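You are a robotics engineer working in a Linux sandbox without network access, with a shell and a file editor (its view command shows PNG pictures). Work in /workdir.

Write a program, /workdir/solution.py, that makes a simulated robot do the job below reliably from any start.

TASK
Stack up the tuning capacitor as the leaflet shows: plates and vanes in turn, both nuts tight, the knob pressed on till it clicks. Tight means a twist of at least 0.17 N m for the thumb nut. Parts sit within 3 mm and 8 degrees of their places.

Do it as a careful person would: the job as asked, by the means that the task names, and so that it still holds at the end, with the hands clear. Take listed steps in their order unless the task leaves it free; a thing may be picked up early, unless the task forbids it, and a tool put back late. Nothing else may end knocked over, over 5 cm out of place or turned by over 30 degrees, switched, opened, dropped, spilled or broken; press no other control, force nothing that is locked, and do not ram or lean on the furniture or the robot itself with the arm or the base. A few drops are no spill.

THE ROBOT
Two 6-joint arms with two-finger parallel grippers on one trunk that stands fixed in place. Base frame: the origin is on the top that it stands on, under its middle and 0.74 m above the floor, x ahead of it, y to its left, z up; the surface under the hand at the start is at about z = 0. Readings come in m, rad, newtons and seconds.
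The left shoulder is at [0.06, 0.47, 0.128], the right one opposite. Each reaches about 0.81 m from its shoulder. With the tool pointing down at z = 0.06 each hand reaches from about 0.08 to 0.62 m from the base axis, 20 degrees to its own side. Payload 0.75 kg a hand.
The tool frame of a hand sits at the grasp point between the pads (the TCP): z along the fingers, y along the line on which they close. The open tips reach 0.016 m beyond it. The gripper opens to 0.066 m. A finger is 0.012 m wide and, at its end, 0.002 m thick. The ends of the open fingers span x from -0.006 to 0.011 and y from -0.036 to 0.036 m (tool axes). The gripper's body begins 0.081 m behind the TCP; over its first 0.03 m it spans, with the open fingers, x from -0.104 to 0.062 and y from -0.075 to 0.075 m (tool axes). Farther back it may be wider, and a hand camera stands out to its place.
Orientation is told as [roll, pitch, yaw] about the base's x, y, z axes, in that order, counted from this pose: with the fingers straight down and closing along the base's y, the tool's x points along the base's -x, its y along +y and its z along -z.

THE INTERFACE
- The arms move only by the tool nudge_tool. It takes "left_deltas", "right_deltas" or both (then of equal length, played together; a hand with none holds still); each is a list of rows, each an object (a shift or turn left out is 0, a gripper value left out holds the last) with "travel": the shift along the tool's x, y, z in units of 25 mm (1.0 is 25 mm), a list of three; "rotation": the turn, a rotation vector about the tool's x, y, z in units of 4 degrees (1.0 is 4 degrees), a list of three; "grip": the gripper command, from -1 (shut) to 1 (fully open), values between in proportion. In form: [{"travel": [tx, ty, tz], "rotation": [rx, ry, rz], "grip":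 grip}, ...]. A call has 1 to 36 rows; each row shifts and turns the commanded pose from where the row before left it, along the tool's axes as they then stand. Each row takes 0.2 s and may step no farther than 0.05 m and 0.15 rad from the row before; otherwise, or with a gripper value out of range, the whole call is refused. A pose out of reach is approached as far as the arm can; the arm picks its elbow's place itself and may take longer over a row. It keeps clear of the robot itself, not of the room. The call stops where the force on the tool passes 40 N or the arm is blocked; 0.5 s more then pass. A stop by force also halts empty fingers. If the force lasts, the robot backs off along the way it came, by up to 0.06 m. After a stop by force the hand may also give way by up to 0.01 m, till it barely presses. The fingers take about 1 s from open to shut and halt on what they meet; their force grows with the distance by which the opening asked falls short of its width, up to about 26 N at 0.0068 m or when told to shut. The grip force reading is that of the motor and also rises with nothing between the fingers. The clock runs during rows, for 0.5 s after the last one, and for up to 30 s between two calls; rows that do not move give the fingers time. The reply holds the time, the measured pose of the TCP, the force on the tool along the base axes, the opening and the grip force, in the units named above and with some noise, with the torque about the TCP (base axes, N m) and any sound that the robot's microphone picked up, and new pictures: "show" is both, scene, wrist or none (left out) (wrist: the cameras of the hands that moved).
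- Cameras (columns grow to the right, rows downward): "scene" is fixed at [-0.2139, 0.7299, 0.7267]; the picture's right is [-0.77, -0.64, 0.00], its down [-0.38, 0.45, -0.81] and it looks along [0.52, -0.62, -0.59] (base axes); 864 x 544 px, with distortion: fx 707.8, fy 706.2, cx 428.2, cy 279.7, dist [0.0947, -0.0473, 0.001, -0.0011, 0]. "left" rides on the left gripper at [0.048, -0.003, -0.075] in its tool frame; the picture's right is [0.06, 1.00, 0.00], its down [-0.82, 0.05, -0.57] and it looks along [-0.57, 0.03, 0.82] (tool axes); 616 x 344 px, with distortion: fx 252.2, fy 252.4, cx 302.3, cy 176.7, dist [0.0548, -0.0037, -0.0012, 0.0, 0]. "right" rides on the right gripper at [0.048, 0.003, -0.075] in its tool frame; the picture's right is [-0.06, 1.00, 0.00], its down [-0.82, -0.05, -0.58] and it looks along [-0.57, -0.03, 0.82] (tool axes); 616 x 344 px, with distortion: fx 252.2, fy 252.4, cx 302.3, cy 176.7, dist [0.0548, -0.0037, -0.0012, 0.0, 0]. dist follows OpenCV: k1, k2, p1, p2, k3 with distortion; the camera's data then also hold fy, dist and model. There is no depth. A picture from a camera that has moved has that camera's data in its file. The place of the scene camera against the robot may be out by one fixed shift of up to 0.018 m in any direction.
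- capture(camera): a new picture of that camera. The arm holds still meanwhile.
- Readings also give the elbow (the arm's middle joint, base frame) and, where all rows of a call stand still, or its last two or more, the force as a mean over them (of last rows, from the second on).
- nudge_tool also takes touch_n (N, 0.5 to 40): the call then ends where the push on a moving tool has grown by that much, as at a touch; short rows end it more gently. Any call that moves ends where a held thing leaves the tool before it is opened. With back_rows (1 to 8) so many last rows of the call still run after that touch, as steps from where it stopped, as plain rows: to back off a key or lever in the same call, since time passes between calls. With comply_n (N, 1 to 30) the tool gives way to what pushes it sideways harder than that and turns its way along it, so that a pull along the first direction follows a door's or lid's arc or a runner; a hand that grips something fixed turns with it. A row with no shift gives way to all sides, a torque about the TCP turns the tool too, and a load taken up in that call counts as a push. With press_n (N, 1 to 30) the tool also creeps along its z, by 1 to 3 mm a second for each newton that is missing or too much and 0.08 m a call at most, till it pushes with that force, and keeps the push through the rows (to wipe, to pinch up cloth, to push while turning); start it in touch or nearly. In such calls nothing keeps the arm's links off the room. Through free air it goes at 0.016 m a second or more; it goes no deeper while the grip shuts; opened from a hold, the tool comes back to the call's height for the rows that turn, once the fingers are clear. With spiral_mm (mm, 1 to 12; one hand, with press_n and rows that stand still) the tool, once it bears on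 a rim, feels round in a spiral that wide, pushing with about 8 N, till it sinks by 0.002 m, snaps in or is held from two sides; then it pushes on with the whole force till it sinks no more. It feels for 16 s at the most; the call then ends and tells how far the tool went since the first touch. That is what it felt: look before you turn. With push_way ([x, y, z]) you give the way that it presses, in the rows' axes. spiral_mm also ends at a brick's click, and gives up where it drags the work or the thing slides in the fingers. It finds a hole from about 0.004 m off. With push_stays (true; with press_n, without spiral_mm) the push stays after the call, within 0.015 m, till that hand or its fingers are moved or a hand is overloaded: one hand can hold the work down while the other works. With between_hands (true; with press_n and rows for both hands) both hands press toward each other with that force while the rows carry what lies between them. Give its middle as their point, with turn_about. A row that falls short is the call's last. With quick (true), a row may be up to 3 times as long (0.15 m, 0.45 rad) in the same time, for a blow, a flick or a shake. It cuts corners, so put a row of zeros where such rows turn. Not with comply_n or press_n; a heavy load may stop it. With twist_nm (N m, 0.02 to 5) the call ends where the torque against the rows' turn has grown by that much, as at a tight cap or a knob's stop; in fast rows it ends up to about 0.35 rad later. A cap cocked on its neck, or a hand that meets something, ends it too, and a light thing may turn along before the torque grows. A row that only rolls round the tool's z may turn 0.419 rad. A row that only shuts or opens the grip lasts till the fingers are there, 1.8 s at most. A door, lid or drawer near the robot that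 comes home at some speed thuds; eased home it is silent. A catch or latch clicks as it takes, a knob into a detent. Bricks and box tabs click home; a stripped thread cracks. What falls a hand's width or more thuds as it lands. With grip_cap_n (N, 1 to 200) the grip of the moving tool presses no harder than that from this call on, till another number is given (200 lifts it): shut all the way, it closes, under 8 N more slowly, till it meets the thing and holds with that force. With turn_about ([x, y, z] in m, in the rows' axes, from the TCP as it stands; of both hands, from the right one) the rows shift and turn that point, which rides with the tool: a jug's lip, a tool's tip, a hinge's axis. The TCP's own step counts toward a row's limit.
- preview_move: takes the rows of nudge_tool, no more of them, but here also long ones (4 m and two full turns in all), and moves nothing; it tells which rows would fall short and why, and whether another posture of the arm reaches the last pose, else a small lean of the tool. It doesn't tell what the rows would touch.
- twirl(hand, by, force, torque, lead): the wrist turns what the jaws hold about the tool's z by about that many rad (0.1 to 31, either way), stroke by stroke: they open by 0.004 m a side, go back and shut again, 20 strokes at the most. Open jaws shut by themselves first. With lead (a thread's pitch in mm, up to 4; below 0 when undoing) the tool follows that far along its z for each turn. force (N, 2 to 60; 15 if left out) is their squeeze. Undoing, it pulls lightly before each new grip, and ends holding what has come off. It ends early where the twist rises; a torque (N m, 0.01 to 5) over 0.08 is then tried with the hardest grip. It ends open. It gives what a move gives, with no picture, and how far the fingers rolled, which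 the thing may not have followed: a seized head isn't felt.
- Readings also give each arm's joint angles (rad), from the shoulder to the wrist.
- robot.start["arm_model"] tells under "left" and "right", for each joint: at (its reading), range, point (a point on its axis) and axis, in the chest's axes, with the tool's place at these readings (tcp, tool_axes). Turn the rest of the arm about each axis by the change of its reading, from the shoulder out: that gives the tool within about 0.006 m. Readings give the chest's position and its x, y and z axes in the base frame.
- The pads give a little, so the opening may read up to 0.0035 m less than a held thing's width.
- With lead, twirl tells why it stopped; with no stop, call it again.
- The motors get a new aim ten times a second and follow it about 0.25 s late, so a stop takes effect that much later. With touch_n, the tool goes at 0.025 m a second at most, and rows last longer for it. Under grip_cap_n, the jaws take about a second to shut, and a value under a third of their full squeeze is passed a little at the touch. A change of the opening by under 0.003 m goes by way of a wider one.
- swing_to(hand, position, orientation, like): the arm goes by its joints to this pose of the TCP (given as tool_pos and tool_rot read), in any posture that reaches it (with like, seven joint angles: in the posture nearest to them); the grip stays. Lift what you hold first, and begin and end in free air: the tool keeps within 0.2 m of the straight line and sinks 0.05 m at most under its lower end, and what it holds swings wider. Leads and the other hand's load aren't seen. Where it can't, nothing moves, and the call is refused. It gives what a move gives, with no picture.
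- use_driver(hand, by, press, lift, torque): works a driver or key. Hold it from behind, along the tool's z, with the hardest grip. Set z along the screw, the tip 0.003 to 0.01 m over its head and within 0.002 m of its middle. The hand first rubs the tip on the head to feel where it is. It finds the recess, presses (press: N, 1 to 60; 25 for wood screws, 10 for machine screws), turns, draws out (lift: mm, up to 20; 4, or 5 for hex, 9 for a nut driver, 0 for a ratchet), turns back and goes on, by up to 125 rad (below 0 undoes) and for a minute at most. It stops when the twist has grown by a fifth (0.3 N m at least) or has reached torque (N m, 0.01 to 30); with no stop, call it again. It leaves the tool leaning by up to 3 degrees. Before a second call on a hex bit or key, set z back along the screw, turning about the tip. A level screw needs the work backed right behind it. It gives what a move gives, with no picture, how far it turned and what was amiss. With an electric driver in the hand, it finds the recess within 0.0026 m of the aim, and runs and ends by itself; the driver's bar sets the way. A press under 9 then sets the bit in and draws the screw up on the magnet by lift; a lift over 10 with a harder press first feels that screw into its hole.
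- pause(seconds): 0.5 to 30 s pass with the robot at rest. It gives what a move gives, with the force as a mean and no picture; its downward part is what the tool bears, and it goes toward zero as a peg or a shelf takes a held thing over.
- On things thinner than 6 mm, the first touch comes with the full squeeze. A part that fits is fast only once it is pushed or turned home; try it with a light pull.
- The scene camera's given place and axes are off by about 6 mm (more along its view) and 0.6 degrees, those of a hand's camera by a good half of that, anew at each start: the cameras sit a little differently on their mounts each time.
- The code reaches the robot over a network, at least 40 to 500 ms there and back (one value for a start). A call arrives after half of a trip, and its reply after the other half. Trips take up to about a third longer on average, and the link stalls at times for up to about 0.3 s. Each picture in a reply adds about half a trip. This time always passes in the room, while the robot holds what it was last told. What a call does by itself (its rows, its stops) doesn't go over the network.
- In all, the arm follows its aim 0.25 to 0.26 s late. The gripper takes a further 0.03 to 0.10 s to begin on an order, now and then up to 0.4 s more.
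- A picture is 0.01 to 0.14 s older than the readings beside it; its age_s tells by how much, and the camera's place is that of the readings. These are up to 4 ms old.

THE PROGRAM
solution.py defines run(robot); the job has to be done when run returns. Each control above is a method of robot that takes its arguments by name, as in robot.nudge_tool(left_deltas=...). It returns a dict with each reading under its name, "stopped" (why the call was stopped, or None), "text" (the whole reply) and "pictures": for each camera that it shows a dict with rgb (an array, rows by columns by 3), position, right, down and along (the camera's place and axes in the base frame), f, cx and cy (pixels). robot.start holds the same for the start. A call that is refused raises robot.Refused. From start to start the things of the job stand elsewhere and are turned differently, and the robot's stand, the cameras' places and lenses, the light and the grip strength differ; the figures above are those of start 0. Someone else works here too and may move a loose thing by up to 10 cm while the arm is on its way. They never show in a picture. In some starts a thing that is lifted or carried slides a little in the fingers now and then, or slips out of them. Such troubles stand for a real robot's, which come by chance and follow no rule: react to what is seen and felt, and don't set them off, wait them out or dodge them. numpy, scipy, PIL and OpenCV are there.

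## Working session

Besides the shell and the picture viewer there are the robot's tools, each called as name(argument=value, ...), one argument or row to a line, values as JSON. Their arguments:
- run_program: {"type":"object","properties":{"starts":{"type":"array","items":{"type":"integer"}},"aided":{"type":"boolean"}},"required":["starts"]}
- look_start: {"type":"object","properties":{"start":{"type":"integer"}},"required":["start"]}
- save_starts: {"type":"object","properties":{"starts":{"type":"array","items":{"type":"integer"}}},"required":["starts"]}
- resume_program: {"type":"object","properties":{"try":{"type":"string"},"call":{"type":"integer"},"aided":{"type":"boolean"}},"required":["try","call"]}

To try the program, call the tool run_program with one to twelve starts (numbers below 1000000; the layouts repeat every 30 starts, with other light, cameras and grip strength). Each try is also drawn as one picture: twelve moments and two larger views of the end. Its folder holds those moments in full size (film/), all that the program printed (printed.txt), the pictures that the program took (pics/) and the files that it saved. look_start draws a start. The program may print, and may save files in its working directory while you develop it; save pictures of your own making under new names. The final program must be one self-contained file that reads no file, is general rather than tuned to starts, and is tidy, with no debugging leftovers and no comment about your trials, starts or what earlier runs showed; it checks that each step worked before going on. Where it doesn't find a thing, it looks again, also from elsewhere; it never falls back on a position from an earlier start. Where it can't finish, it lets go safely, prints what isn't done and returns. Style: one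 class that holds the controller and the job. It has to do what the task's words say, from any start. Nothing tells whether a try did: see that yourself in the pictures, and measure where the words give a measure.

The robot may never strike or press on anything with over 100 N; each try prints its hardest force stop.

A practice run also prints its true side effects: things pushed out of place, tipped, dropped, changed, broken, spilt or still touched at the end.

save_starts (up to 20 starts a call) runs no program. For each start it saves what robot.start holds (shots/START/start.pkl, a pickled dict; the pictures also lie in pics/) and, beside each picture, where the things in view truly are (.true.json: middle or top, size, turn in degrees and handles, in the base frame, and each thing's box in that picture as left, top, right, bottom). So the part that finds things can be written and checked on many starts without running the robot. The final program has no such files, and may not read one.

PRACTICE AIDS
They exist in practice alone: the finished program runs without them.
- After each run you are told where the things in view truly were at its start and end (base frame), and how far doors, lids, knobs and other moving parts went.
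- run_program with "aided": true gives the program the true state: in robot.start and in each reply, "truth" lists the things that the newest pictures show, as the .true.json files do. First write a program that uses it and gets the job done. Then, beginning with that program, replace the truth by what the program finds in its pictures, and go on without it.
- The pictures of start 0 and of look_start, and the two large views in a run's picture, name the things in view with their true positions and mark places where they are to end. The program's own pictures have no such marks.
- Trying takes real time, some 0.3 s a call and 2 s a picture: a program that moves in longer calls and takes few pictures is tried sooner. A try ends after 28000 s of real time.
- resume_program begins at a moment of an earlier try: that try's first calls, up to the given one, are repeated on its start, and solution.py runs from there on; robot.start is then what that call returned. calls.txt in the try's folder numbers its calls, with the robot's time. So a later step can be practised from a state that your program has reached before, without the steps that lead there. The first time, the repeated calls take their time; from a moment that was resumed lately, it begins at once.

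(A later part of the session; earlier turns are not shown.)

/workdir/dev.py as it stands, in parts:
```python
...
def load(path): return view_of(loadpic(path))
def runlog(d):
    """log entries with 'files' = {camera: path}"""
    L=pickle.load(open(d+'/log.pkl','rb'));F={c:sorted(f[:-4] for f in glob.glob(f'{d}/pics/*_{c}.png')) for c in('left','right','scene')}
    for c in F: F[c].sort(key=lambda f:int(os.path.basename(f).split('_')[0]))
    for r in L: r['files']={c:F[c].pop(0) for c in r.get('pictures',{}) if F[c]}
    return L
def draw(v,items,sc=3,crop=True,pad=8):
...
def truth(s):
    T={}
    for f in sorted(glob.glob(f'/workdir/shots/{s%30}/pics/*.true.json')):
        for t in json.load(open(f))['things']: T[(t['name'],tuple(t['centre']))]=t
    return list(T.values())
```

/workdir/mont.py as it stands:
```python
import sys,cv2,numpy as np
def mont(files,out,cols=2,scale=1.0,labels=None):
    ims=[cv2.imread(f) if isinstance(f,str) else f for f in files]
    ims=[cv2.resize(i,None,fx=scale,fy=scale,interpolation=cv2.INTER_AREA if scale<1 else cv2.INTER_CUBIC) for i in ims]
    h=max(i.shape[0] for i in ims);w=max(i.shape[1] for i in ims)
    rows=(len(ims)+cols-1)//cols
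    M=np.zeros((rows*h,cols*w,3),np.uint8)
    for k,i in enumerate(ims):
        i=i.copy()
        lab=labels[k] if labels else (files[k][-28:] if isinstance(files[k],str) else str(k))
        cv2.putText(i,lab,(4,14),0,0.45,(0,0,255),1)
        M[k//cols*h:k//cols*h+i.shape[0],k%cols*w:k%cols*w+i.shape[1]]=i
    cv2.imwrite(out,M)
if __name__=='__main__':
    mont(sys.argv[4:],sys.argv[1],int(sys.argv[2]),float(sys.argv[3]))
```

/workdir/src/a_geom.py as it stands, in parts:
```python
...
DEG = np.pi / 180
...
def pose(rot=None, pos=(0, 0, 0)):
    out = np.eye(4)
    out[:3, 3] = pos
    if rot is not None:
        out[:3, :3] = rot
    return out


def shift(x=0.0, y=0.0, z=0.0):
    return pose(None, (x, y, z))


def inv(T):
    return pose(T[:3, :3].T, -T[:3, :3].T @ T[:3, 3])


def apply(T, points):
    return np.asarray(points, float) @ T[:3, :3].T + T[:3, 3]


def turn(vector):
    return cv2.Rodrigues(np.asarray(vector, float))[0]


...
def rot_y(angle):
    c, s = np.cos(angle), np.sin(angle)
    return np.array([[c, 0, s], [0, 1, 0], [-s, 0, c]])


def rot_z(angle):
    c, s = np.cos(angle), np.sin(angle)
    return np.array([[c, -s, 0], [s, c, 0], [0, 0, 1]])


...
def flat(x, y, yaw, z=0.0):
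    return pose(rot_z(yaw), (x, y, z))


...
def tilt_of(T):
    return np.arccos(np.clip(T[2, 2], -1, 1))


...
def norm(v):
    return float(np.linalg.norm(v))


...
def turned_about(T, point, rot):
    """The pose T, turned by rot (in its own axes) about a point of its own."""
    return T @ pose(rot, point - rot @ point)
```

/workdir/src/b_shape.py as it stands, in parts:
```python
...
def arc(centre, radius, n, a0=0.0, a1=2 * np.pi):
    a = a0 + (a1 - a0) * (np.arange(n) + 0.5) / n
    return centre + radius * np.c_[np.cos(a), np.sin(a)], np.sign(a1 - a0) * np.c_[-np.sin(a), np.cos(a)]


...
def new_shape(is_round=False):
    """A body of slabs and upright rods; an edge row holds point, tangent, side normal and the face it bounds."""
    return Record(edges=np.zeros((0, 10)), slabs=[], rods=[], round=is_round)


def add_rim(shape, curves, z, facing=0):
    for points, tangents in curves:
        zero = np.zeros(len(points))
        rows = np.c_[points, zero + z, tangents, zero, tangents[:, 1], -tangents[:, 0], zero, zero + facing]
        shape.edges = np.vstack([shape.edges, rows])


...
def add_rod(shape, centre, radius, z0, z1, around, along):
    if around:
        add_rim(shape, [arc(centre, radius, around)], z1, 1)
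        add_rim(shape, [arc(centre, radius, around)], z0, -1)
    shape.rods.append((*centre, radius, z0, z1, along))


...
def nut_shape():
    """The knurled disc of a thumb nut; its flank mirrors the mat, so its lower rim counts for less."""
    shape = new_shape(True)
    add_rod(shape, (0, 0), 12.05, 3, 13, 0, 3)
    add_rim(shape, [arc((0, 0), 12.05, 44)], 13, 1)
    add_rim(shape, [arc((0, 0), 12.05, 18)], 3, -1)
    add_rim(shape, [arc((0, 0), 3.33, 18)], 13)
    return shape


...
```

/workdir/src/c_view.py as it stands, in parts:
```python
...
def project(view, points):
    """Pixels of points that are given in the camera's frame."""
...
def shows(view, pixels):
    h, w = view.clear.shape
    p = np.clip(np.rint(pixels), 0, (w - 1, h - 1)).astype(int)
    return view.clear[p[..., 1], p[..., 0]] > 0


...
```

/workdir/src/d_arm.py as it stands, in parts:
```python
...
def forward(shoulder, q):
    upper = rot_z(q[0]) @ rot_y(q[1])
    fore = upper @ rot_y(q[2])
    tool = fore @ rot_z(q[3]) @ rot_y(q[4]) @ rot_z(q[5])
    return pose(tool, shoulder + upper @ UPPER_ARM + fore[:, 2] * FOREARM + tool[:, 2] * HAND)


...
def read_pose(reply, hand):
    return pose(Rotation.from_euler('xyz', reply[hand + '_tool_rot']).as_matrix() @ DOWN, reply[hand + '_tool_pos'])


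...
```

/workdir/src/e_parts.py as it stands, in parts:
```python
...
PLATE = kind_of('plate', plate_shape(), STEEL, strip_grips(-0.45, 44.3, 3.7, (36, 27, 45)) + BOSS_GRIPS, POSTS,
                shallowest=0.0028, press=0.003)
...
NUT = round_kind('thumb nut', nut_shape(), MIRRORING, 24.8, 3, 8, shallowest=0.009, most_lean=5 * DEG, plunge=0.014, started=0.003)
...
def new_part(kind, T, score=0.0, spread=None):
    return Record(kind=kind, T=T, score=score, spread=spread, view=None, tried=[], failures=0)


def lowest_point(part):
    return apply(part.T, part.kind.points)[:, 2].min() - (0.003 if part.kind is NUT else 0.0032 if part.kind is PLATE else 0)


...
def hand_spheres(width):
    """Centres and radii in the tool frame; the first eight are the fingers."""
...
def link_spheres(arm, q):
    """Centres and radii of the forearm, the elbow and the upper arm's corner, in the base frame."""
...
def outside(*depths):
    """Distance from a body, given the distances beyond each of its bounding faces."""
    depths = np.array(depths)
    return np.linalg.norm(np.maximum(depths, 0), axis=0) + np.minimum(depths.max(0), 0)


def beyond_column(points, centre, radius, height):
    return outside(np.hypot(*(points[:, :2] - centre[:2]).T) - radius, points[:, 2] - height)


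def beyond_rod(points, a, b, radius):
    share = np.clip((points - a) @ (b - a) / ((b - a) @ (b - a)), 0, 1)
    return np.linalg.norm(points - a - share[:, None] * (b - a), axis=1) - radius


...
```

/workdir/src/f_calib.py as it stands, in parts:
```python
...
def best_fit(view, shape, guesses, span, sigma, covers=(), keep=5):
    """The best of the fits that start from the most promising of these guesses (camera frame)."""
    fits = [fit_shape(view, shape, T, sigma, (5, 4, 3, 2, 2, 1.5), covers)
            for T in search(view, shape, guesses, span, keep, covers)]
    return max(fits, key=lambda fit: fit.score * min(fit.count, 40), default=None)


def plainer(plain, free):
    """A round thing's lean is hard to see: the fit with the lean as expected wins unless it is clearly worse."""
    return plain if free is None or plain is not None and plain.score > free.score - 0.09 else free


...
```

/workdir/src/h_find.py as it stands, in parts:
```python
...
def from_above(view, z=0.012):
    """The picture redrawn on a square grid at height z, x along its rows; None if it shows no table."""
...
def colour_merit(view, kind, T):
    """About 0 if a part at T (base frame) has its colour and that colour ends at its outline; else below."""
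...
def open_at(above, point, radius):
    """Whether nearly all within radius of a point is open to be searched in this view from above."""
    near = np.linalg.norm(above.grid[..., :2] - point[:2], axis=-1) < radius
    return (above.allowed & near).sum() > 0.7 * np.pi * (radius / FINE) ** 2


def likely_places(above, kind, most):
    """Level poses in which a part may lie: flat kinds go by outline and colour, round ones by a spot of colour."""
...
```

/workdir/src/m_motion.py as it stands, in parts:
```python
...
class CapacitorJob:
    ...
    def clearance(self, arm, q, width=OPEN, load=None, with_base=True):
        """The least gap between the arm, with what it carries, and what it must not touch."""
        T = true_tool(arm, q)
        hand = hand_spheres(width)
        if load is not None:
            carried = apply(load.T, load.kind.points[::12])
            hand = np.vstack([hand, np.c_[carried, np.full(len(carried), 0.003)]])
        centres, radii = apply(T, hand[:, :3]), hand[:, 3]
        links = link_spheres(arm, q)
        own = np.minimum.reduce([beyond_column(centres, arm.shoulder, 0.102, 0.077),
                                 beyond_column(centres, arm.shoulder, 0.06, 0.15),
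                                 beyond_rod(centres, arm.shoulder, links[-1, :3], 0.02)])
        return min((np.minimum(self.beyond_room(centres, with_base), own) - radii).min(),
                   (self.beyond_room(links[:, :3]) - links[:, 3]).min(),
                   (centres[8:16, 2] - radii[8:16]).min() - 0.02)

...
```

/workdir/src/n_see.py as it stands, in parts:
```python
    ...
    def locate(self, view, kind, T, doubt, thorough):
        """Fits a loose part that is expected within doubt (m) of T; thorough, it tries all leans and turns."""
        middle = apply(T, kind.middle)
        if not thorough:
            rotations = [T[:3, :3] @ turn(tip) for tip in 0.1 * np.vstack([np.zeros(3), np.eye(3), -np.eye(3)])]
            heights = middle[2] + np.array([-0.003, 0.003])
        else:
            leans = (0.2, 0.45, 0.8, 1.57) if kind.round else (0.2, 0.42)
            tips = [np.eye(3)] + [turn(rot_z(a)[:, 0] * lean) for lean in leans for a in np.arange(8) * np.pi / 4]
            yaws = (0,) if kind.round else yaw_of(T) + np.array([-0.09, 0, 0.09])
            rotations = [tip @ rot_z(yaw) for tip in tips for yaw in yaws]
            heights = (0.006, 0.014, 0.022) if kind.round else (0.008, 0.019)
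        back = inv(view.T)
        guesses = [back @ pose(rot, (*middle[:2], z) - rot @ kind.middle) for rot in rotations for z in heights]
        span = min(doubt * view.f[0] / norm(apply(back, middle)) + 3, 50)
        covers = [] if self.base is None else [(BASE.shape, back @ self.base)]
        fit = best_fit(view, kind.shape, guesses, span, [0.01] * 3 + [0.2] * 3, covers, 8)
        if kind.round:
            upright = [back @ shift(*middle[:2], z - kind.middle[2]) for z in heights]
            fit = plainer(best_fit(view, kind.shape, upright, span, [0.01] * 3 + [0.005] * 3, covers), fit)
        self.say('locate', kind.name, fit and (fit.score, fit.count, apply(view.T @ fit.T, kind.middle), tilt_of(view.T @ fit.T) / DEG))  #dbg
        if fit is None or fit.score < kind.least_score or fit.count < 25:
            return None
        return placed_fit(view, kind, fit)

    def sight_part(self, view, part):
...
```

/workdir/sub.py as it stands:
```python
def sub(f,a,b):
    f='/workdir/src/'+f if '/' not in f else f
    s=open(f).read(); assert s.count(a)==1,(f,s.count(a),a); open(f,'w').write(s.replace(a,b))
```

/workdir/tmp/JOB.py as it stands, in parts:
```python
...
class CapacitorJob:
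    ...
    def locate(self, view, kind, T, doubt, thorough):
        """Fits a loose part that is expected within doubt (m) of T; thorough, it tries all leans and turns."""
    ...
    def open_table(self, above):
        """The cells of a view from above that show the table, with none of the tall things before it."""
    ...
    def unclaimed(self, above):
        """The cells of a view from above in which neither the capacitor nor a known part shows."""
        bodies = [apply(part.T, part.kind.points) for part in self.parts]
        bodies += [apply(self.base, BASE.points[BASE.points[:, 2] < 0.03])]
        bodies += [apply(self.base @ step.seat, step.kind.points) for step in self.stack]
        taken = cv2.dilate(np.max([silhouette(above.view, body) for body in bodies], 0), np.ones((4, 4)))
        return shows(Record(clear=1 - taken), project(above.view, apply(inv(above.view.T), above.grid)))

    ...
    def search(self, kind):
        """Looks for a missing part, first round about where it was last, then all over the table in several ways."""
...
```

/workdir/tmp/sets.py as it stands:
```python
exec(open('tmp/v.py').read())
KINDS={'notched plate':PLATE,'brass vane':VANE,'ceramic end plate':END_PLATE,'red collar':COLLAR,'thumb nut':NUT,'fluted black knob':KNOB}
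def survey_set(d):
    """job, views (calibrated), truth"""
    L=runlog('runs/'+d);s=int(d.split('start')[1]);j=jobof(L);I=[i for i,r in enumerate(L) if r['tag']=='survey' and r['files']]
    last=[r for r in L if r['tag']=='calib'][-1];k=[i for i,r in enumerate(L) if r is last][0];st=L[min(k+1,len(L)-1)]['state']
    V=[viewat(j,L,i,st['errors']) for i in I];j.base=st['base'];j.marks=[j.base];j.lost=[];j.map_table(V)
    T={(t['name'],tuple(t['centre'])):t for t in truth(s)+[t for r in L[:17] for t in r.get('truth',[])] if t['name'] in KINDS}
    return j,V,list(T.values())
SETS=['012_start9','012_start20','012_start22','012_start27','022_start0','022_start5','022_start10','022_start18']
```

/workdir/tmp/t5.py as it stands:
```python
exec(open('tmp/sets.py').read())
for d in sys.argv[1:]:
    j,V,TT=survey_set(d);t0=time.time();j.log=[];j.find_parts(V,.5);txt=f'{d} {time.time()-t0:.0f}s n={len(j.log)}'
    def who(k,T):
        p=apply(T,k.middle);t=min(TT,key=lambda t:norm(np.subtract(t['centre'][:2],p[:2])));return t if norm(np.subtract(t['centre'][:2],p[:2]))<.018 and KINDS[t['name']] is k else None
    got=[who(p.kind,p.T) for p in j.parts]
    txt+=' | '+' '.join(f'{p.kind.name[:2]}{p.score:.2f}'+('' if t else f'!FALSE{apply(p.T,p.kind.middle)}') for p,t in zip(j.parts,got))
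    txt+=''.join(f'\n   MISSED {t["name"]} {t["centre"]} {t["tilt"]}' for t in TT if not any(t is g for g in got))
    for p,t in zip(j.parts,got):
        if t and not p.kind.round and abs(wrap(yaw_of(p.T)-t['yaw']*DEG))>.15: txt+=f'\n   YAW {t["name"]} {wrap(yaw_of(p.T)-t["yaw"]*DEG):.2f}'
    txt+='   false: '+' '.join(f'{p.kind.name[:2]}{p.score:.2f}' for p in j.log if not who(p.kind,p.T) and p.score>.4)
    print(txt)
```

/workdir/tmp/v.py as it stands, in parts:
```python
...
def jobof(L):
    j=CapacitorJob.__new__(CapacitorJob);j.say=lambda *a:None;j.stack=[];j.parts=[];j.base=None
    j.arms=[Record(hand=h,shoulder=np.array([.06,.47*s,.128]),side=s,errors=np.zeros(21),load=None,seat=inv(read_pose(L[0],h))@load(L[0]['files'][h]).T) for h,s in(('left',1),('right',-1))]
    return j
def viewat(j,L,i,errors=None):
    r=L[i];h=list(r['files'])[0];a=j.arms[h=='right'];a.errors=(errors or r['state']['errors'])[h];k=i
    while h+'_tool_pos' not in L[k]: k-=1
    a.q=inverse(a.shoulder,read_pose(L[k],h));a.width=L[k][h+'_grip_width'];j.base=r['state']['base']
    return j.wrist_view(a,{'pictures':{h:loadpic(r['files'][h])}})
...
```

```bash
cd /workdir; cat > tmp/t11.py <<'EOF'
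exec(open('dev.py').read())
import collections,re
D=pickle.load(open('runs/024_start1/body.pkl','rb'))+pickle.load(open('runs/024_start2/body.pkl','rb'))
C=collections.Counter(re.sub(r'[-\d.]+','#',t) for q,w,t in D)
for k,v in C.most_common(12): print(v,k[:420])
EOF
python3 tmp/t11.py
```

```text
1350 every row is in reach
206 left hand would fall short: row # (row #: the arm would meet the robot's body; short by # m and # rad; no clear posture reaches the last pose from here; it does with the tool turned by [#, #, #] rad about the base axes)
102 left hand would fall short: row # (row #: the arm would meet the robot's body; short by # m and # rad; no clear posture reaches the last pose from here)
2 left hand would fall short: row # (row #: the arm would meet the robot's body; short by # m and # rad; another posture of the arm reaches the last pose)
2 left hand would fall short: row #, #, # (row #: joint # at its end (# is at the shoulder); short by # m and # rad; another posture of the arm reaches the last pose)
1 left hand would fall short: row # (row #: joint # at its end (# is at the shoulder); short by # m and # rad; no clear posture reaches the last pose from here; it does with the tool turned by [#, #, #] rad about the base axes)
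1 left hand would fall short: row # (row #: joint # at its end (# is at the shoulder); short by # m and # rad; another posture of the arm reaches the last pose)
```

```bash
cd /workdir; cat > tmp/t11.py <<'EOF'
exec(open('dev.py').read())
import re
D=pickle.load(open('runs/024_start1/body.pkl','rb'))+pickle.load(open('runs/024_start2/body.pkl','rb'))
D=[(q,w,t) for q,w,t in D if 'joint' not in t]
arm=Record(shoulder=np.array([.06,.47,.128]),errors=np.zeros(21))
y=np.array(['body' in t for q,w,t in D])
sh=np.array([float(re.search(r'short by ([\d.]+)',t).group(1)) if 'body' in t else 0 for q,w,t in D])
Ts=np.array([forward(arm.shoulder,q) for q,w,t in D]);Q=np.array([q for q,w,t in D]);W=np.array([w for q,w,t in D])
G=[]
for (q,w,t),T in zip(D,Ts):
    h=hand_spheres(w);c=apply(T,h[:,:3]);links=link_spheres(arm,q)
    G.append(np.array([beyond_column(c,arm.shoulder,.102,.077),beyond_column(c,arm.shoulder,.06,.15),beyond_rod(c,arm.shoulder,links[-1,:3],.02)])-h[:,3])
G=np.array(G);g=G.min((1,2))
for lo in np.arange(-.012,.06,.004):
    m=(g>=lo)&(g<lo+.004);print(f'{lo*1e3:.0f} n={m.sum()} blocked={y[m].mean():.2f}')
import collections
m=y&(g>.004)
print(collections.Counter(np.unravel_index(x.argmin(),x.shape) for x in G[m]).most_common(10))
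print(np.percentile(sh[y],[10,50,90]))
rel=Ts[:,:3,3]-arm.shoulder*(1,1,0)
im=np.full((700,700,3),255,np.uint8)
for p,b in zip(rel,y): cv2.circle(im,(int(350-p[1]*1200),int(500-p[0]*1200)),2,(0,0,255) if b else (0,160,0),-1)
cv2.circle(im,(350,500),122,0,1);cv2.imwrite('tmp/m1.png',im)
pickle.dump((Q,W,Ts,y,sh),open('tmp/body.pkl','wb'))
EOF
python3 tmp/t11.py
```

```text
-12 n=54 blocked=0.93
-8 n=70 blocked=0.90
-4 n=66 blocked=0.95
0 n=87 blocked=0.74
4 n=61 blocked=0.57
8 n=45 blocked=0.22
12 n=68 blocked=0.06
16 n=71 blocked=0.01
20 n=63 blocked=0.00
24 n=60 blocked=0.00
28 n=63 blocked=0.00
32 n=62 blocked=0.00
36 n=58 blocked=0.00
40 n=70 blocked=0.00
44 n=57 blocked=0.00
48 n=53 blocked=0.00
52 n=63 blocked=0.00
56 n=46 blocked=0.00
[((np.int64(0), np.int64(11)), 7), ((np.int64(0), np.int64(5)), 6), ((np.int64(0), np.int64(10)), 5), ((np.int64(0), np.int64(3)), 5), ((np.int64(0), np.int64(6)), 5), ((np.int64(0), np.int64(8)), 4), ((np.int64(0), np.int64(12)), 3), ((np.int64(0), np.int64(1)), 3), ((np.int64(0), np.int64(0)), 3), ((np.int64(0), np.int64(4)), 2)]
[0.006 0.017 0.035]
```

View /workdir/tmp/m1.png

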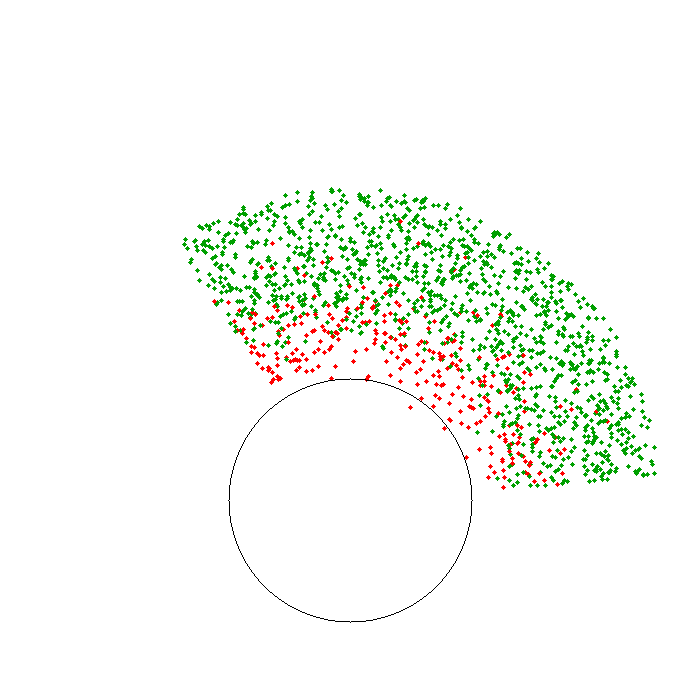

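```bash
cd /workdir; cat > tmp/t12.py <<'EOF'
exec(open('dev.py').read())
from scipy.optimize import minimize
Q,W,Ts,y,sh=pickle.load(open('tmp/body.pkl','rb'));S=np.array([.06,.47,.128])
H=np.array([hand_spheres(w) for w in W]);C=np.einsum('nij,nkj->nki',Ts[:,:3,:3],H[:,:,:3])+Ts[:,None,:3,3];R=H[:,:,3]
grp=np.array([0,1,2,2,0,1,2,2,3,4,3,5,6,7,7,7])
def gap(p,box=False):
    c=C.reshape(-1,3)-S*(1,1,0);r=R+p[4:12][grp]
    a=outside(np.hypot(c[:,0]-p[12],c[:,1])-p[0],c[:,2]-p[1]) if not box else outside(np.abs(c[:,0]-p[12])-p[0],np.abs(c[:,1])-p[0],c[:,2]-p[1])
    b=outside(np.hypot(c[:,0],c[:,1])-p[2],c[:,2]-p[3])
    return (np.minimum(a,b).reshape(R.shape)-r).min(1)
for box in(False,True):
  for reg in (1e6,1e3):
    p0=np.r_[.11,.085,.06,.15,np.zeros(9)]
    f=lambda x:np.logaddexp(0,(2*y-1)*gap(p0+x*1e-3,box)/.0015).sum()+reg*((x[4:]*1e-3)**2).sum()*100+.01*(x[2:4]**2).sum()
    x=minimize(f,np.zeros(13),method='Powell').x;p=p0+x*1e-3;g=gap(p,box)
    print(box,reg,p*1e3,f(x),'wrong',((g<0)!=y).sum(),'blocked with gap>2,4,6',[(y&(g>m)).sum() for m in(.002,.004,.006)],'free with gap<-2,-4',[(~y&(g<-m)).sum() for m in(.002,.004)])
EOF
python3 tmp/t12.py
```

```text
False 1000000.0 [108.4529  81.3464  46.5184 147.8985   0.004   -0.0194   0.0137  -0.0088  -0.      -0.0008   0.0134   0.       0.0284] 173.64831418379885 wrong 61 blocked with gap>2,4,6 [np.int64(16), np.int64(10), np.int64(4)] free with gap<-2,-4 [np.int64(20), np.int64(12)]
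False 1000.0 [104.5657  81.5194  43.6954 146.0053   2.0063  -2.057    0.4044  -0.5415  -0.      -1.0031   3.0595  -0.       5.7285] 145.88452289341026 wrong 54 blocked with gap>2,4,6 [np.int64(11), np.int64(6), np.int64(2)] free with gap<-2,-4 [np.int64(16), np.int64(8)]
True 1000000.0 [ 92.6008  83.576   51.209  158.2499   0.0047   0.0048  -0.005    0.0305  -0.      -0.01    -0.0073  -0.       0.0665] 532.3283080963423 wrong 138 blocked with gap>2,4,6 [np.int64(58), np.int64(44), np.int64(32)] free with gap<-2,-4 [np.int64(48), np.int64(36)]
True 1000.0 [ 80.9608  85.474   47.8174 157.7866   2.6519   4.7362   4.4289   5.4055   0.      -0.5876   1.3729  -0.      11.0247] 426.43981358752455 wrong 119 blocked with gap>2,4,6 [np.int64(49), np.int64(27), np.int64(22)] free with gap<-2,-4 [np.int64(39), np.int64(27)]
```

```bash
cd /workdir; for d in runs/024_*; do echo $d $(stat -c '%w' $d/trace.txt | cut -c12-19) $(stat -c '%y' $d/trace.txt | cut -c12-19) $(tail -1 $d/trace.txt); done; for d in runs/023_*; do echo $d $(stat -c '%w' $d/trace.txt | cut -c12-19) $(stat -c '%y' $d/trace.txt | cut -c12-19) $(tail -1 $d/trace.txt); done; python3 - <<'EOF'
exec(open('dev.py').read())
import collections
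print(collections.Counter((t['name'],tuple(t['size'])) for s in range(30) for t in truth(s)))
EOF
grep -h " stroke \| twist " runs/023_start27/trace.txt | cut -c1-170
```

```text
runs/024_start1 00:50:17 00:55:48 8 114s real time 330.86 cpu 4.06 pictures 0
runs/024_start11 00:50:17 00:55:33 35 192s real time 316.23 cpu 52.92 pictures 23
runs/024_start14 00:49:45 00:56:33 68 243s real time 407.55 cpu 54.29 pictures 33
runs/024_start2 00:49:45 00:55:16 10 65s real time 330.27 cpu 4.81 pictures 0
runs/024_start24 00:49:45 00:55:41 46 214s real time 356.70 cpu 57.93 pictures 27
runs/024_start28 00:50:17 00:58:14 74 294s real time 477.54 cpu 71.56 pictures 33
runs/024_start3 00:50:14 00:55:29 33 185s real time 314.72 cpu 53.79 pictures 22
runs/024_start7 00:49:46 00:57:16 72 268s real time 450.53 cpu 59.36 pictures 35
runs/023_start0 23:25:25 00:07:02 489 1341s real time 2497.80 cpu 125.24 pictures 142
runs/023_start18 23:25:25 23:41:42 217 761s real time 977.13 cpu 134.38 pictures 84
runs/023_start22 23:25:23 00:38:10 1020 2539s real time 4367.83 cpu 201.83 pictures 312
runs/023_start27 23:25:26 00:07:59 501 1294s real time 2553.04 cpu 145.62 pictures 168
353 939s stroke 0.87 [0.5 -0.6 5.7] 0.0234 (0.0100 -0.20 0.0700) 33.10 ((0.0900 -100.00 0))
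355 947s stroke 1.75 [-0.9 0.6 -2.2] 0.0237 (0.0400 -0.22 0.0600) 33.30 ((0.0890 -55.00 0))
359 958s stroke 2.62 [-1.3 1.2 -2.2] 0.0238 (-0.0700 0.0700 0.0400) 32.80 ((0.0880 -10.00 0))
361 966s stroke 3.49 [1.2 0.1 -2.0] 0.0233 (-0.10 -0.0300 0.0900) 33.10 ((0.0870 36.00 0))
365 977s stroke 4.37 [0.8 0.3 -2.4] 0.0237 (0.0100 -0.0200 0.0600) 32.70 ((0.0870 82.00 0))
367 985s stroke 5.24 [1.1 0.2 0.1] 0.0236 (-0.0600 -0.15 0.0500) 33.30 ((0.0860 128.00 0))
369 995s stroke 6.10 [0.9550 -0.0328 0.9430] 0.0237 (-0.0200 0.0400 -0.28) 33.20 ((0.0850 -175.00 0))
374 1010s twist True 0.99 [0.9 -0.2 16.7] 0.0236 (-0.27 0.0500 0.16) ((0.0850 129.00 0))
379 1021s twist True 0.98 [1.2 -0.2 16.7] 0.0239 (-0.11 -0.0300 0.28) ((0.0850 78.00 0))
384 1033s twist True 0.99 [4.3 -0.4 16.8] 0.0234 (-0.13 0.0100 0.24) ((0.0840 34.00 0))
389 1042s twist False 0.0517 [2.6 -0.6 16.7] 0.0238 (0.0900 -0.13 -0.19) ((0.0840 35.00 0))
444 1154s stroke 0.87 [0.6 0.5 3.5] 0.0235 (0.0200 0.0200 0.0600) 32.90 ((0.0900 -49.00 0))
446 1162s stroke 1.75 [0.2 0.5 -2.4] 0.0236 (0.0300 0.17 0.0800) 33.10 ((0.0890 -4.00 0))
448 1170s stroke 2.62 [0.4 -0.1 -2.1] 0.0239 (0.0600 0.0900 0.0500) 33.00 ((0.0890 42.00 0))
450 1177s stroke 3.49 [0.5 0.2 -1.1] 0.0237 (0.0800 0.0700 0.0900) 32.70 ((0.0880 88.00 0))
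452 1185s stroke 4.37 [0.2 -0.7 -1.2] 0.0235 (0.11 0.0400 0.10) 32.90 ((0.0870 133.00 0))
454 1192s stroke 5.24 [0.2 -0.5 -1.1] 0.0239 (0.10 0.10 0.0600) 33.30 ((0.0860 180.00 0))
456 1201s stroke 6.11 [0.2798 -0.6383 -0.5708] 0.0237 (0.0500 0.20 -0.18) 32.80 ((0.0850 -126.00 0))
461 1214s twist True 0.99 [4.4 1.0 18.7] 0.0235 (0.23 0.0100 0.21) ((0.0850 -178.00 0))
466 1226s twist True 0.99 [4.8 0.9 18.4] 0.0234 (0.37 0.0600 0.27) ((0.0850 135.00 0))
471 1237s twist True 0.98 [5.5 1.0 18.2] 0.0237 (0.37 -0.0600 0.34) ((0.0850 87.00 0))
476 1248s twist False 0.44 [8.3 1.1 18.4] 0.0233 (-0.17 0.0600 -0.21) ((0.0850 89.00 0))Traceback (most recent call last):
  File "<stdin>", line 3, in <module>
    self.update(iterable, **kwds)
    ~~~~~~~~~~~^^^^^^^^^^^^^^^^^^
    _count_elements(self, iterable)
    ~~~~~~~~~~~~~~~^^^^^^^^^^^^^^^^
  File "<stdin>", line 3, in <genexpr>
KeyError: 'size'
```

```bash
cd /workdir; python3 - <<'EOF'
from sub import sub
sub('b_shape.py','''    """The knurled disc of a thumb nut; its flank mirrors the mat, so its lower rim counts for less."""
    shape = new_shape(True)
    add_rod(shape, (0, 0), 12.05, 3, 13, 0, 3)
    add_rim(shape, [arc((0, 0), 12.05, 44)], 13, 1)
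    add_rim(shape, [arc((0, 0), 12.05, 18)], 3, -1)
    add_rim(shape, [arc((0, 0), 3.33, 18)], 13)
    return shape
''','''    """A knurled disc on a boss; its flank mirrors the mat, so its lower rim counts for less."""
    shape = new_shape(True)
    add_rod(shape, (0, 0), 12.1, 4, 13, 0, 3)
    add_rod(shape, (0, 0), 6.8, 0, 4, 0, 1)
    for radius, count, z, facing in ((12.1, 44, 13, 1), (12.1, 24, 4, -1), (6.8, 28, 0, -1), (3.33, 18, 13, 0), (3.33, 14, 0, 0)):
        add_rim(shape, [arc((0, 0), radius, count)], z, facing)
    return shape
''')
sub('e_parts.py','''(0.003 if part.kind is NUT else 0.0032 if part.kind is PLATE else 0)''','''0.0032 * (part.kind is PLATE)''')
sub('m_motion.py','''        own = np.minimum.reduce([beyond_column(centres, arm.shoulder, 0.102, 0.077),
''','''        own = np.minimum.reduce([beyond_column(centres, arm.shoulder, 0.102, 0.077),
                                 beyond_column(apply(forward(arm.shoulder, q), hand[:, :3]), arm.shoulder, 0.11, 0.083),
''')
sub('m_motion.py','''beyond_column(centres, arm.shoulder, 0.06, 0.15),''','''beyond_column(centres, arm.shoulder, 0.055, 0.15),''')
EOF
cat sub.py; python3 - <<'EOF'
exec(open('/workdir/dev.py').read())
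import collections
print(collections.Counter((t['name'],tuple(t.get('size',()))) for s in range(30) for t in truth(s)))
EOF
cat > tmp/t13.py <<'EOF'
exec(open('tmp/sets.py').read())
# close views of loose nuts
out=[]
for d in sys.argv[1:]:
    L=runlog('runs/'+d);j=jobof(L);n=0
    for i,r in enumerate(L):
        if i and r.get('files') and r.get('tag') not in('survey','calib') and 'scene' not in r['files']:
            h=list(r['files'])[0];T=read_pose(r,h)
            for t in r.get('truth',[]):
                c=np.array(t['centre'])
                if t['name']=='thumb nut' and c[2]<.025 and .025<norm(c-T[:3,3])<.16 and not r['state']['load'][h] and n<7:
                    v=viewat(j,L,i);p=apply(inv(v.T),c)
                    if p[2]>0 and shows(v,project(v,p)+[[0,0],[25,0],[-25,0],[0,25],[0,-25]]).all():
                        v.image=None;out.append((d,i,v,t));n+=1
pickle.dump(out,open('tmp/nuts.pkl','wb'));print(len(out))
EOF
python3 tmp/t13.py 023_start{0,22,27} 024_start{3,7,11,14,24,28} 012_start{9,20,22,27}
```

```text
def sub(f,a,b):
    f='/workdir/src/'+f if '/' not in f else f
    s=open(f).read(); assert s.count(a)==1,(f,s.count(a),a); open(f,'w').write(s.replace(a,b))
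Counter({('notched plate', (0.116, 0.045, 0.012)): 120, ('brass vane', (0.052, 0.08, 0.012)): 120, ('thumb nut', (0.025, 0.025, 0.013)): 60, ('capacitor base', (0.16, 0.124, 0.102)): 30, ('ceramic end plate', (0.12, 0.054, 0.008)): 30, ('red collar', (0.018, 0.018, 0.01)): 30, ('fluted black knob', (0.038, 0.038, 0.02)): 30, ('vane board', (0.24, 0.28, 0.009)): 27, ('plate board', (0.24, 0.28, 0.016)): 14, ('red test lead', ()): 6, ('yellow test lead', ()): 5, ('blue test lead', ()): 4, ('leaflet', (0.42, 0.193, 0.265)): 3, ('blue plug', (0.014, 0.014, 0.072)): 1})Traceback (most recent call last):
  File "/workdir/tmp/t13.py", line 8, in <module>
    h=list(r['files'])[0];T=read_pose(r,h)
                            ~~~~~~~~~^^^^^
  File "/workdir/src/d_arm.py", line 78, in read_pose
    return pose(Rotation.from_euler('xyz', reply[hand + '_tool_rot']).as_matrix() @ DOWN, reply[hand + '_tool_pos'])
                                           ~~~~~^^^^^^^^^^^^^^^^^^^^
KeyError: 'right_tool_rot'
```

```bash
cd /workdir; sed -i "s/and 'scene' not in r\['files'\]:/and 'scene' not in r['files'] and 'left_tool_pos' in r:/" tmp/t13.py; python3 tmp/t13.py 023_start{0,22,27} 024_start{3,7,11,14,24,28} 012_start{9,20,22,27}; cat > tmp/t14.py <<'EOF'
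exec(open('tmp/sets.py').read())
N=pickle.load(open('tmp/nuts.pkl','rb'));ims=[];labs=[]
j=CapacitorJob.__new__(CapacitorJob);j.say=lambda *a:None;j.base=None
for d,i,v,t in N:
    v.image=v.rgb.astype(np.float32);c=np.array(t['centre']);back=inv(v.T);out=[]
    for leans in ((0,),(0.2,.45,.8),(1.57,),(2.36,2.8),(np.pi,)):
        G=[back@pose(R,(*c[:2],z)-R@NUT.middle) for l in leans for a in np.arange(8 if 0<l<3 else 1)*np.pi/4 for R in [turn(rot_z(a)[:,0]*l)] for z in(.006,.014)]
        f=best_fit(v,NUT.shape,G,25,[.01]*3+[.2 if 0<leans[0]<3 else .005]*3,(),6);out.append(f)
    f=j.locate(v,NUT,shift(*c[:2]),.012,True)
    print(d,i,t['tilt'],f'{norm(c-v.T[:3,3]):.2f}',' '.join(f'{o.score:.2f}/{tilt_of(v.T@o.T)/DEG:3.0f}' for o in out),'|',f and f'{f.score:.2f}/{tilt_of(f.T)/DEG:.0f} col {colour_merit(v,NUT,f.T):.2f} {(apply(f.T,NUT.middle)-c)*1e3}')
    v.responses=None;v.image=None
EOF
python3 tmp/t14.py
```

```text
43
023_start0 293 0 0.19 0.91/  1 0.91/  1 0.40/ 81 0.45/138 0.46/180 | 0.91/1 col 0.05 [ 1.6232  0.4755 -3.588 ]
023_start0 323 0 0.17 0.88/  1 0.88/  2 0.38/ 79 0.56/163 0.45/179 | 0.88/1 col 0.01 [ 2.3915 -0.1193 -2.2018]
023_start0 324 0 0.17 0.90/  1 0.91/ 11 0.38/ 86 0.55/167 0.43/179 | 0.90/1 col -0.08 [ 2.0043 -0.1537 -2.703 ]
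023_start0 325 0 0.17 0.71/  1 0.71/  9 0.53/ 90 0.49/157 0.45/179 | 0.71/1 col 0.04 [ 1.9477 -1.3106  1.2442]
023_start0 327 0 0.13 0.65/  1 0.66/  3 0.47/ 87 0.43/155 0.39/179 | 0.65/1 col 0.03 [ 2.0261 -1.77    1.8489]
023_start0 389 0 0.17 0.86/  1 0.88/  5 0.46/ 92 0.54/176 0.50/179 | 0.87/1 col 0.01 [ 2.6859 -1.1739 -2.1137]
023_start0 390 0 0.15 0.90/  1 0.90/  2 0.38/ 92 0.55/161 0.43/179 | 0.90/1 col 0.02 [ 2.6341 -0.8504 -2.5876]
023_start22 47 0 0.25 0.83/  0 0.85/  3 0.71/ 94 0.56/135 0.52/180 | 0.83/0 col 0.04 [ 0.5911  0.9899 -3.4552]
023_start22 49 0 0.22 0.83/  2 0.84/  1 0.47/ 90 0.60/144 0.51/179 | 0.83/2 col 0.00 [ 2.2312 -2.3613  0.1567]
023_start22 174 0 0.19 0.72/  0 0.74/  2 0.39/ 86 0.41/164 0.30/180 | 0.72/0 col 0.04 [ 4.2196 -2.6405 -0.6403]
023_start22 230 0 0.21 0.81/  1 0.81/  2 0.61/ 95 0.41/142 0.48/179 | 0.81/1 col 0.05 [ 3.4304 -2.0488 -1.2242]
023_start22 289 0 0.17 0.67/  1 0.79/ 14 0.39/ 89 0.53/167 0.43/179 | 0.79/13 col 0.03 [ 1.0802 -1.4634 -1.8873]
023_start22 291 0 0.13 0.66/  3 0.67/  2 0.35/ 88 0.40/155 0.34/179 | 0.66/3 col 0.04 [ 3.7526 -3.4029  3.5349]
023_start22 401 0 0.18 0.77/  1 0.83/ 13 0.40/ 79 0.53/166 0.43/179 | 0.77/1 col 0.03 [ 2.5293 -2.5247  0.6452]
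023_start27 285 0 0.18 0.77/  2 0.80/ 14 0.43/ 92 0.53/162 0.36/178 | 0.79/4 col 0.02 [-5.7385 -0.1482  1.124 ]
023_start27 287 0 0.13 0.74/  3 0.80/  1 0.38/ 80 0.43/160 0.32/178 | 0.74/3 col 0.05 [-5.6689 -0.4647  0.9094]
023_start27 320 0 0.17 0.93/  3 0.94/  4 0.45/ 93 0.56/169 0.58/177 | 0.93/3 col 0.03 [-6.9526 -6.8957 -3.6618]
023_start27 322 0 0.13 0.86/  4 0.92/  4 0.42/ 87 0.49/168 0.44/176 | 0.86/4 col 0.04 [-6.7847 -7.1971 -3.7696]
023_start27 332 0 0.18 0.85/  3 0.87/  5 0.52/ 81 0.57/168 0.52/177 | 0.86/4 col 0.04 [-6.8497 -6.7536 -3.2075]
023_start27 334 0 0.13 0.77/  4 0.84/  4 0.45/ 88 0.48/164 0.44/176 | 0.77/4 col 0.04 [-6.626  -7.0718 -2.8321]
023_start27 394 0 0.17 0.85/  2 0.86/  6 0.41/ 96 0.55/173 0.49/178 | 0.85/2 col 0.04 [-6.6936 -0.1038  2.5543]
024_start3 30 44 0.15 0.44/  1 0.85/ 46 0.37/ 87 0.46/131 0.30/179 | 0.86/46 col -0.08 [-1.0179 -0.5668 -0.9665]
024_start3 31 44 0.15 0.40/  2 0.84/ 47 0.45/ 91 0.49/133 0.37/178 | 0.84/47 col 0.02 [-2.0193 -0.9153 -0.1633]
024_start3 33 44 0.15 0.35/  2 0.81/ 46 0.43/ 89 0.50/134 0.34/178 | 0.83/46 col -0.10 [-1.2132 -1.9296  0.6195]
024_start7 31 180 0.14 0.73/  1 0.77/  4 0.45/ 86 0.81/177 0.79/179 | 0.75/2 col -0.00 [ 1.442  -1.9556 -3.6154]
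024_start7 32 180 0.14 0.67/  0 0.70/ 13 0.41/ 86 0.79/168 0.77/179 | 0.67/0 col 0.03 [-1.0129 -1.3678 -4.0234]
024_start7 34 180 0.14 0.70/  0 0.76/  5 0.49/ 92 0.70/167 0.68/179 | 0.70/0 col -0.08 [ 0.1174 -0.6886 -2.6289]
024_start7 35 180 0.17 0.76/  1 0.75/  1 0.48/ 92 0.70/166 0.75/179 | 0.76/1 col -0.12 [ 0.0373 -0.2436 -3.8426]
024_start7 36 180 0.17 0.75/  0 0.82/ 14 0.58/ 90 0.78/171 0.70/179 | 0.77/2 col -0.02 [ 0.5406 -0.1909 -3.9377]
024_start7 38 180 0.13 0.80/  2 0.78/  4 0.44/ 89 0.75/177 0.73/180 | 0.80/2 col -0.16 [ 0.7623 -0.2915 -1.7033]
024_start7 48 180 0.16 0.77/  1 0.79/  3 0.47/ 90 0.84/176 0.79/179 | 0.77/1 col 0.04 [ 1.5316 -0.9018 -4.9826]
024_start11 31 0 0.18 0.82/  0 0.84/  3 0.57/ 93 0.43/135 0.49/177 | 0.84/2 col 0.00 [-0.2602 -0.3695 -0.4927]
024_start11 31 90 0.14 0.25/  1 0.35/ 27 0.73/ 90 0.32/161 0.30/180 | 0.73/90 col 0.02 [-0.5913  0.7953 -0.8064]
024_start11 32 90 0.14 0.22/  1 0.30/ 46 0.75/ 91 0.29/162 0.21/178 | 0.75/91 col 0.00 [-1.8336 -5.1664 -2.6222]
024_start11 34 90 0.14 0.29/  2 0.35/ 16 0.47/ 93 0.32/135 0.23/177 | 0.51/93 col -0.27 [ 4.9828  3.1471 -0.6778]
024_start11 35 90 0.17 0.20/  1 0.31/ 53 0.63/ 86 0.27/156 0.23/179 | 0.78/89 col -0.00 [-1.6969 -0.206   6.3565]
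012_start9 54 0 0.19 0.86/  2 0.80/  8 0.41/ 96 0.44/165 0.60/179 | 0.86/2 col -0.08 [-5.9359 -2.3507 -0.6351]
012_start9 203 0 0.20 0.83/  2 0.83/  2 0.36/ 88 0.40/137 0.43/179 | 0.83/2 col 0.02 [-2.0585 -4.441   2.7893]
012_start9 204 0 0.17 0.83/  1 0.83/  1 0.55/ 97 0.42/135 0.45/179 | 0.83/1 col 0.03 [ 1.6496 -3.3189 -0.6669]
012_start9 220 0 0.17 0.83/  1 0.84/ 14 0.51/ 85 0.59/168 0.54/178 | 0.83/1 col -0.00 [-1.4548 -3.9404  3.237 ]
012_start9 221 0 0.16 0.81/  1 0.85/  1 0.43/ 80 0.48/156 0.40/179 | 0.81/1 col 0.01 [-1.8423 -3.5796  2.6117]
012_start9 222 0 0.16 0.73/  1 0.77/  4 0.45/ 91 0.50/163 0.46/179 | 0.73/1 col 0.04 [-1.0739 -3.9937  1.5286]
012_start9 223 0 0.17 0.90/  2 0.90/  3 0.49/ 80 0.55/164 0.56/178 | 0.91/3 col 0.04 [-0.8802 -3.637   0.4335]
```

```bash
cd /workdir; python3 - <<'EOF'
from sub import sub
sub('n_see.py','''            leans = (0.2, 0.45, 0.8, 1.57) if kind.round else (0.2, 0.42)
''','''            leans = (0.2, 0.45, 0.8, 1.57) + (2.4,) * (kind is NUT) if kind.round else (0.2, 0.42)
''')
sub('n_see.py','''            fit = plainer(best_fit(view, kind.shape, upright, span, [0.01] * 3 + [0.005] * 3, covers), fit)
''','''            fit = plainer(best_fit(view, kind.shape, upright, span, [0.01] * 3 + [0.005] * 3, covers), fit)
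            if kind is NUT and fit is not None and norm(fit.T[:3, 3]) < 0.24:
                overturned = [turned_about(T, kind.middle, rot_y(np.pi)) for T in upright]
                other = best_fit(view, kind.shape, overturned, span, [0.01] * 3 + [0.005] * 3, covers)
                fit = other if other is not None and other.score > max(0.62, fit.score - 0.12) else fit
''')
EOF
(python3 tmp/t5.py 024_start{3,7,11,14,24,28} 023_start{22,27} > tmp/o1.txt &  python3 tmp/t5.py 022_start{0,5,10,18} 012_start{9,20} 023_start{0,18} > tmp/o2.txt; wait); cat tmp/o1.txt tmp/o2.txt | cut -c1-330
```

```text
024_start3 32s n=40 | en0.82 pl0.91 pl0.91 pl0.90 pl0.88 va0.97 va0.97 va0.92 va0.87 kn0.75 th0.83 th0.67!FALSE[0.5038 0.2225 0.0039] co0.95
   MISSED thumb nut [0.201, -0.338, 0.011] 44   false: th0.67
024_start7 27s n=29 | en0.94 pl0.95 pl0.94 pl0.94 pl0.87 va1.00 va0.97 va0.97 va0.96 kn0.83 th0.85 th0.71 co0.90   false: th0.49
024_start11 31s n=40 | en0.92 pl0.97 pl0.94 pl0.94 pl0.93 va0.97 va0.93 va0.92 va0.83 kn0.72 th0.82 th0.52 co0.88   false: kn0.59 th0.50 th0.44
024_start14 28s n=26 | en0.97 pl0.97 pl0.96 pl0.90 pl0.82 va0.98 va0.95 va0.93 va0.88 kn0.86 th0.85 th0.76 co0.96   false: th0.48
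024_start24 35s n=42 | en0.91 pl0.97 pl0.94 pl0.93 pl0.89 va0.99 va0.94 va0.93 va0.93 kn0.85 th0.77 th0.74 co0.68   false: 
024_start28 44s n=42 | en0.97 pl0.93 pl0.93 pl0.82 pl0.75 va0.96 va0.94 va0.87 va0.85 kn0.89 th0.59 th0.56 co0.83   false: pl0.54 th0.43 th0.51 th0.42 th0.42
023_start22 19s n=13 | en0.90 pl0.97 pl0.92 pl0.85 pl0.84 va0.93 va0.92 va0.92 va0.78 kn0.86 th0.85 th0.83 co0.93   false: 
023_start27 31s n=40 | en0.88 pl0.94 pl0.92 pl0.92 pl0.90 va0.96 va0.94 va0.93 va0.91 kn0.70 th0.87 th0.75 co0.89   false: th0.52
022_start0 42s n=35 | en0.75 pl0.92 pl0.89 pl0.77 pl0.76 va0.98 va0.98 va0.97 va0.90 kn0.91 th0.87 th0.87 co0.94   false: en0.42 en0.56 en0.49
022_start5 26s n=28 | en0.85 pl0.97 pl0.95 pl0.94 pl0.93 va1.00 va0.96 va0.95 va0.93 kn0.77 th0.87 th0.82 co0.94   false: 
022_start10 44s n=54 | en0.98 pl0.98 pl0.91 pl0.84 pl0.80 va0.99 va0.99 va0.95 va0.95 kn0.79 th0.89 th0.77 co0.90   false: co0.46
022_start18 37s n=49 | en0.84 pl0.93 pl0.93 pl0.92 pl0.86 va0.96 va0.92 va0.91 va0.82 kn0.74 th0.83 th0.62 co0.79   false: 
012_start9 27s n=28 | en0.97 pl0.95 pl0.87 pl0.85 pl0.84 va0.97 va0.96 va0.94 va0.90 kn0.69 th0.84 th0.83 co0.98   false: 
012_start20 33s n=33 | en0.96 pl0.93 pl0.92 pl0.91 pl0.90 va0.96 va0.96 va0.94 va0.92 kn0.88 th0.81 th0.55 co0.86   false: th0.41
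023_start0 34s n=35 | en0.74 pl0.92 pl0.88 pl0.76 pl0.75 va0.99 va0.98 va0.97 va0.91 kn0.91 th0.86 th0.84 co0.95   false: en0.50 en0.56
023_start18 33s n=48 | en0.84 pl0.95 pl0.94 pl0.91 pl0.87 va0.93 va0.91 va0.84 va0.82 kn0.71 th0.83 th0.59 co0.79   false: 
```

```bash
cd /workdir; cat > tmp/t15.py <<'EOF'
exec(open('tmp/sets.py').read())
ims=[];labs=[]
for d in sys.argv[1:]:
    j,V,TT=survey_set(d);K=NUT
    for t in TT:
        k=KINDS[t['name']]
        if k is not K: j.parts.append(new_part(k,flat(*t['centre'][:2],t['yaw']*DEG,t['centre'][2]-.006)@shift(*-k.middle[:2])))
    P=[];As=[]
    for v in V:
        A=from_above(v);A.allowed=j.open_table(A)&j.unclaimed(A);P+=likely_places(A,K,4);As.append(A)
    P.sort(key=lambda p:-p.merit)
    for t in TT:
        if t['name']=='thumb nut' and t['tilt']>10:
            c=np.array(t['centre']);print(d,t['tilt'],[(n,round(float(p.merit),2)) for n,p in enumerate(P) if norm(apply(p.T,K.middle)[:2]-c[:2])<.018],len(P))
            for A in [A for A in As if open_at(A,c,K.radius)][:4]:
                v=A.view;f=j.locate(v,K,shift(*c[:2]),.01,True);T=f.T if f else shift(*c[:2])
                im=draw(v,[],5,crop=False) if 0 else cv2.resize(v.rgb[...,::-1],None,fx=5,fy=5,interpolation=cv2.INTER_CUBIC);uv=project(v,apply(inv(v.T),c));r=88;im=cv2.copyMakeBorder(im,r,r,r,r,0);x,y=map(int,uv*5)
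                ims.append(im[y:y+2*r,x:x+2*r]);labs.append(f'{d[9:]} {f.score if f else 0:.2f} {colour_merit(v,K,T):.2f}')
os.remove('tmp/m1.png');mont(ims,'tmp/m1.png',8,1,labs)
EOF
python3 tmp/t15.py 024_start{3,7,11,24,28} 012_start20 023_start18
```

```text
024_start3 44 [(2, 0.47), (6, 0.37)] 43
024_start7 180 [(0, 0.55), (2, 0.5)] 44
024_start7 21 [(1, 0.53), (3, 0.41), (25, 0.28), (41, 0.2)] 44
024_start11 90 [(1, 0.54), (2, 0.53)] 44
024_start28 19 [(1, 0.45), (3, 0.4)] 42
012_start20 48 [(2, 0.54)] 43
023_start18 47 [(5, 0.4), (11, 0.35)] 44
```

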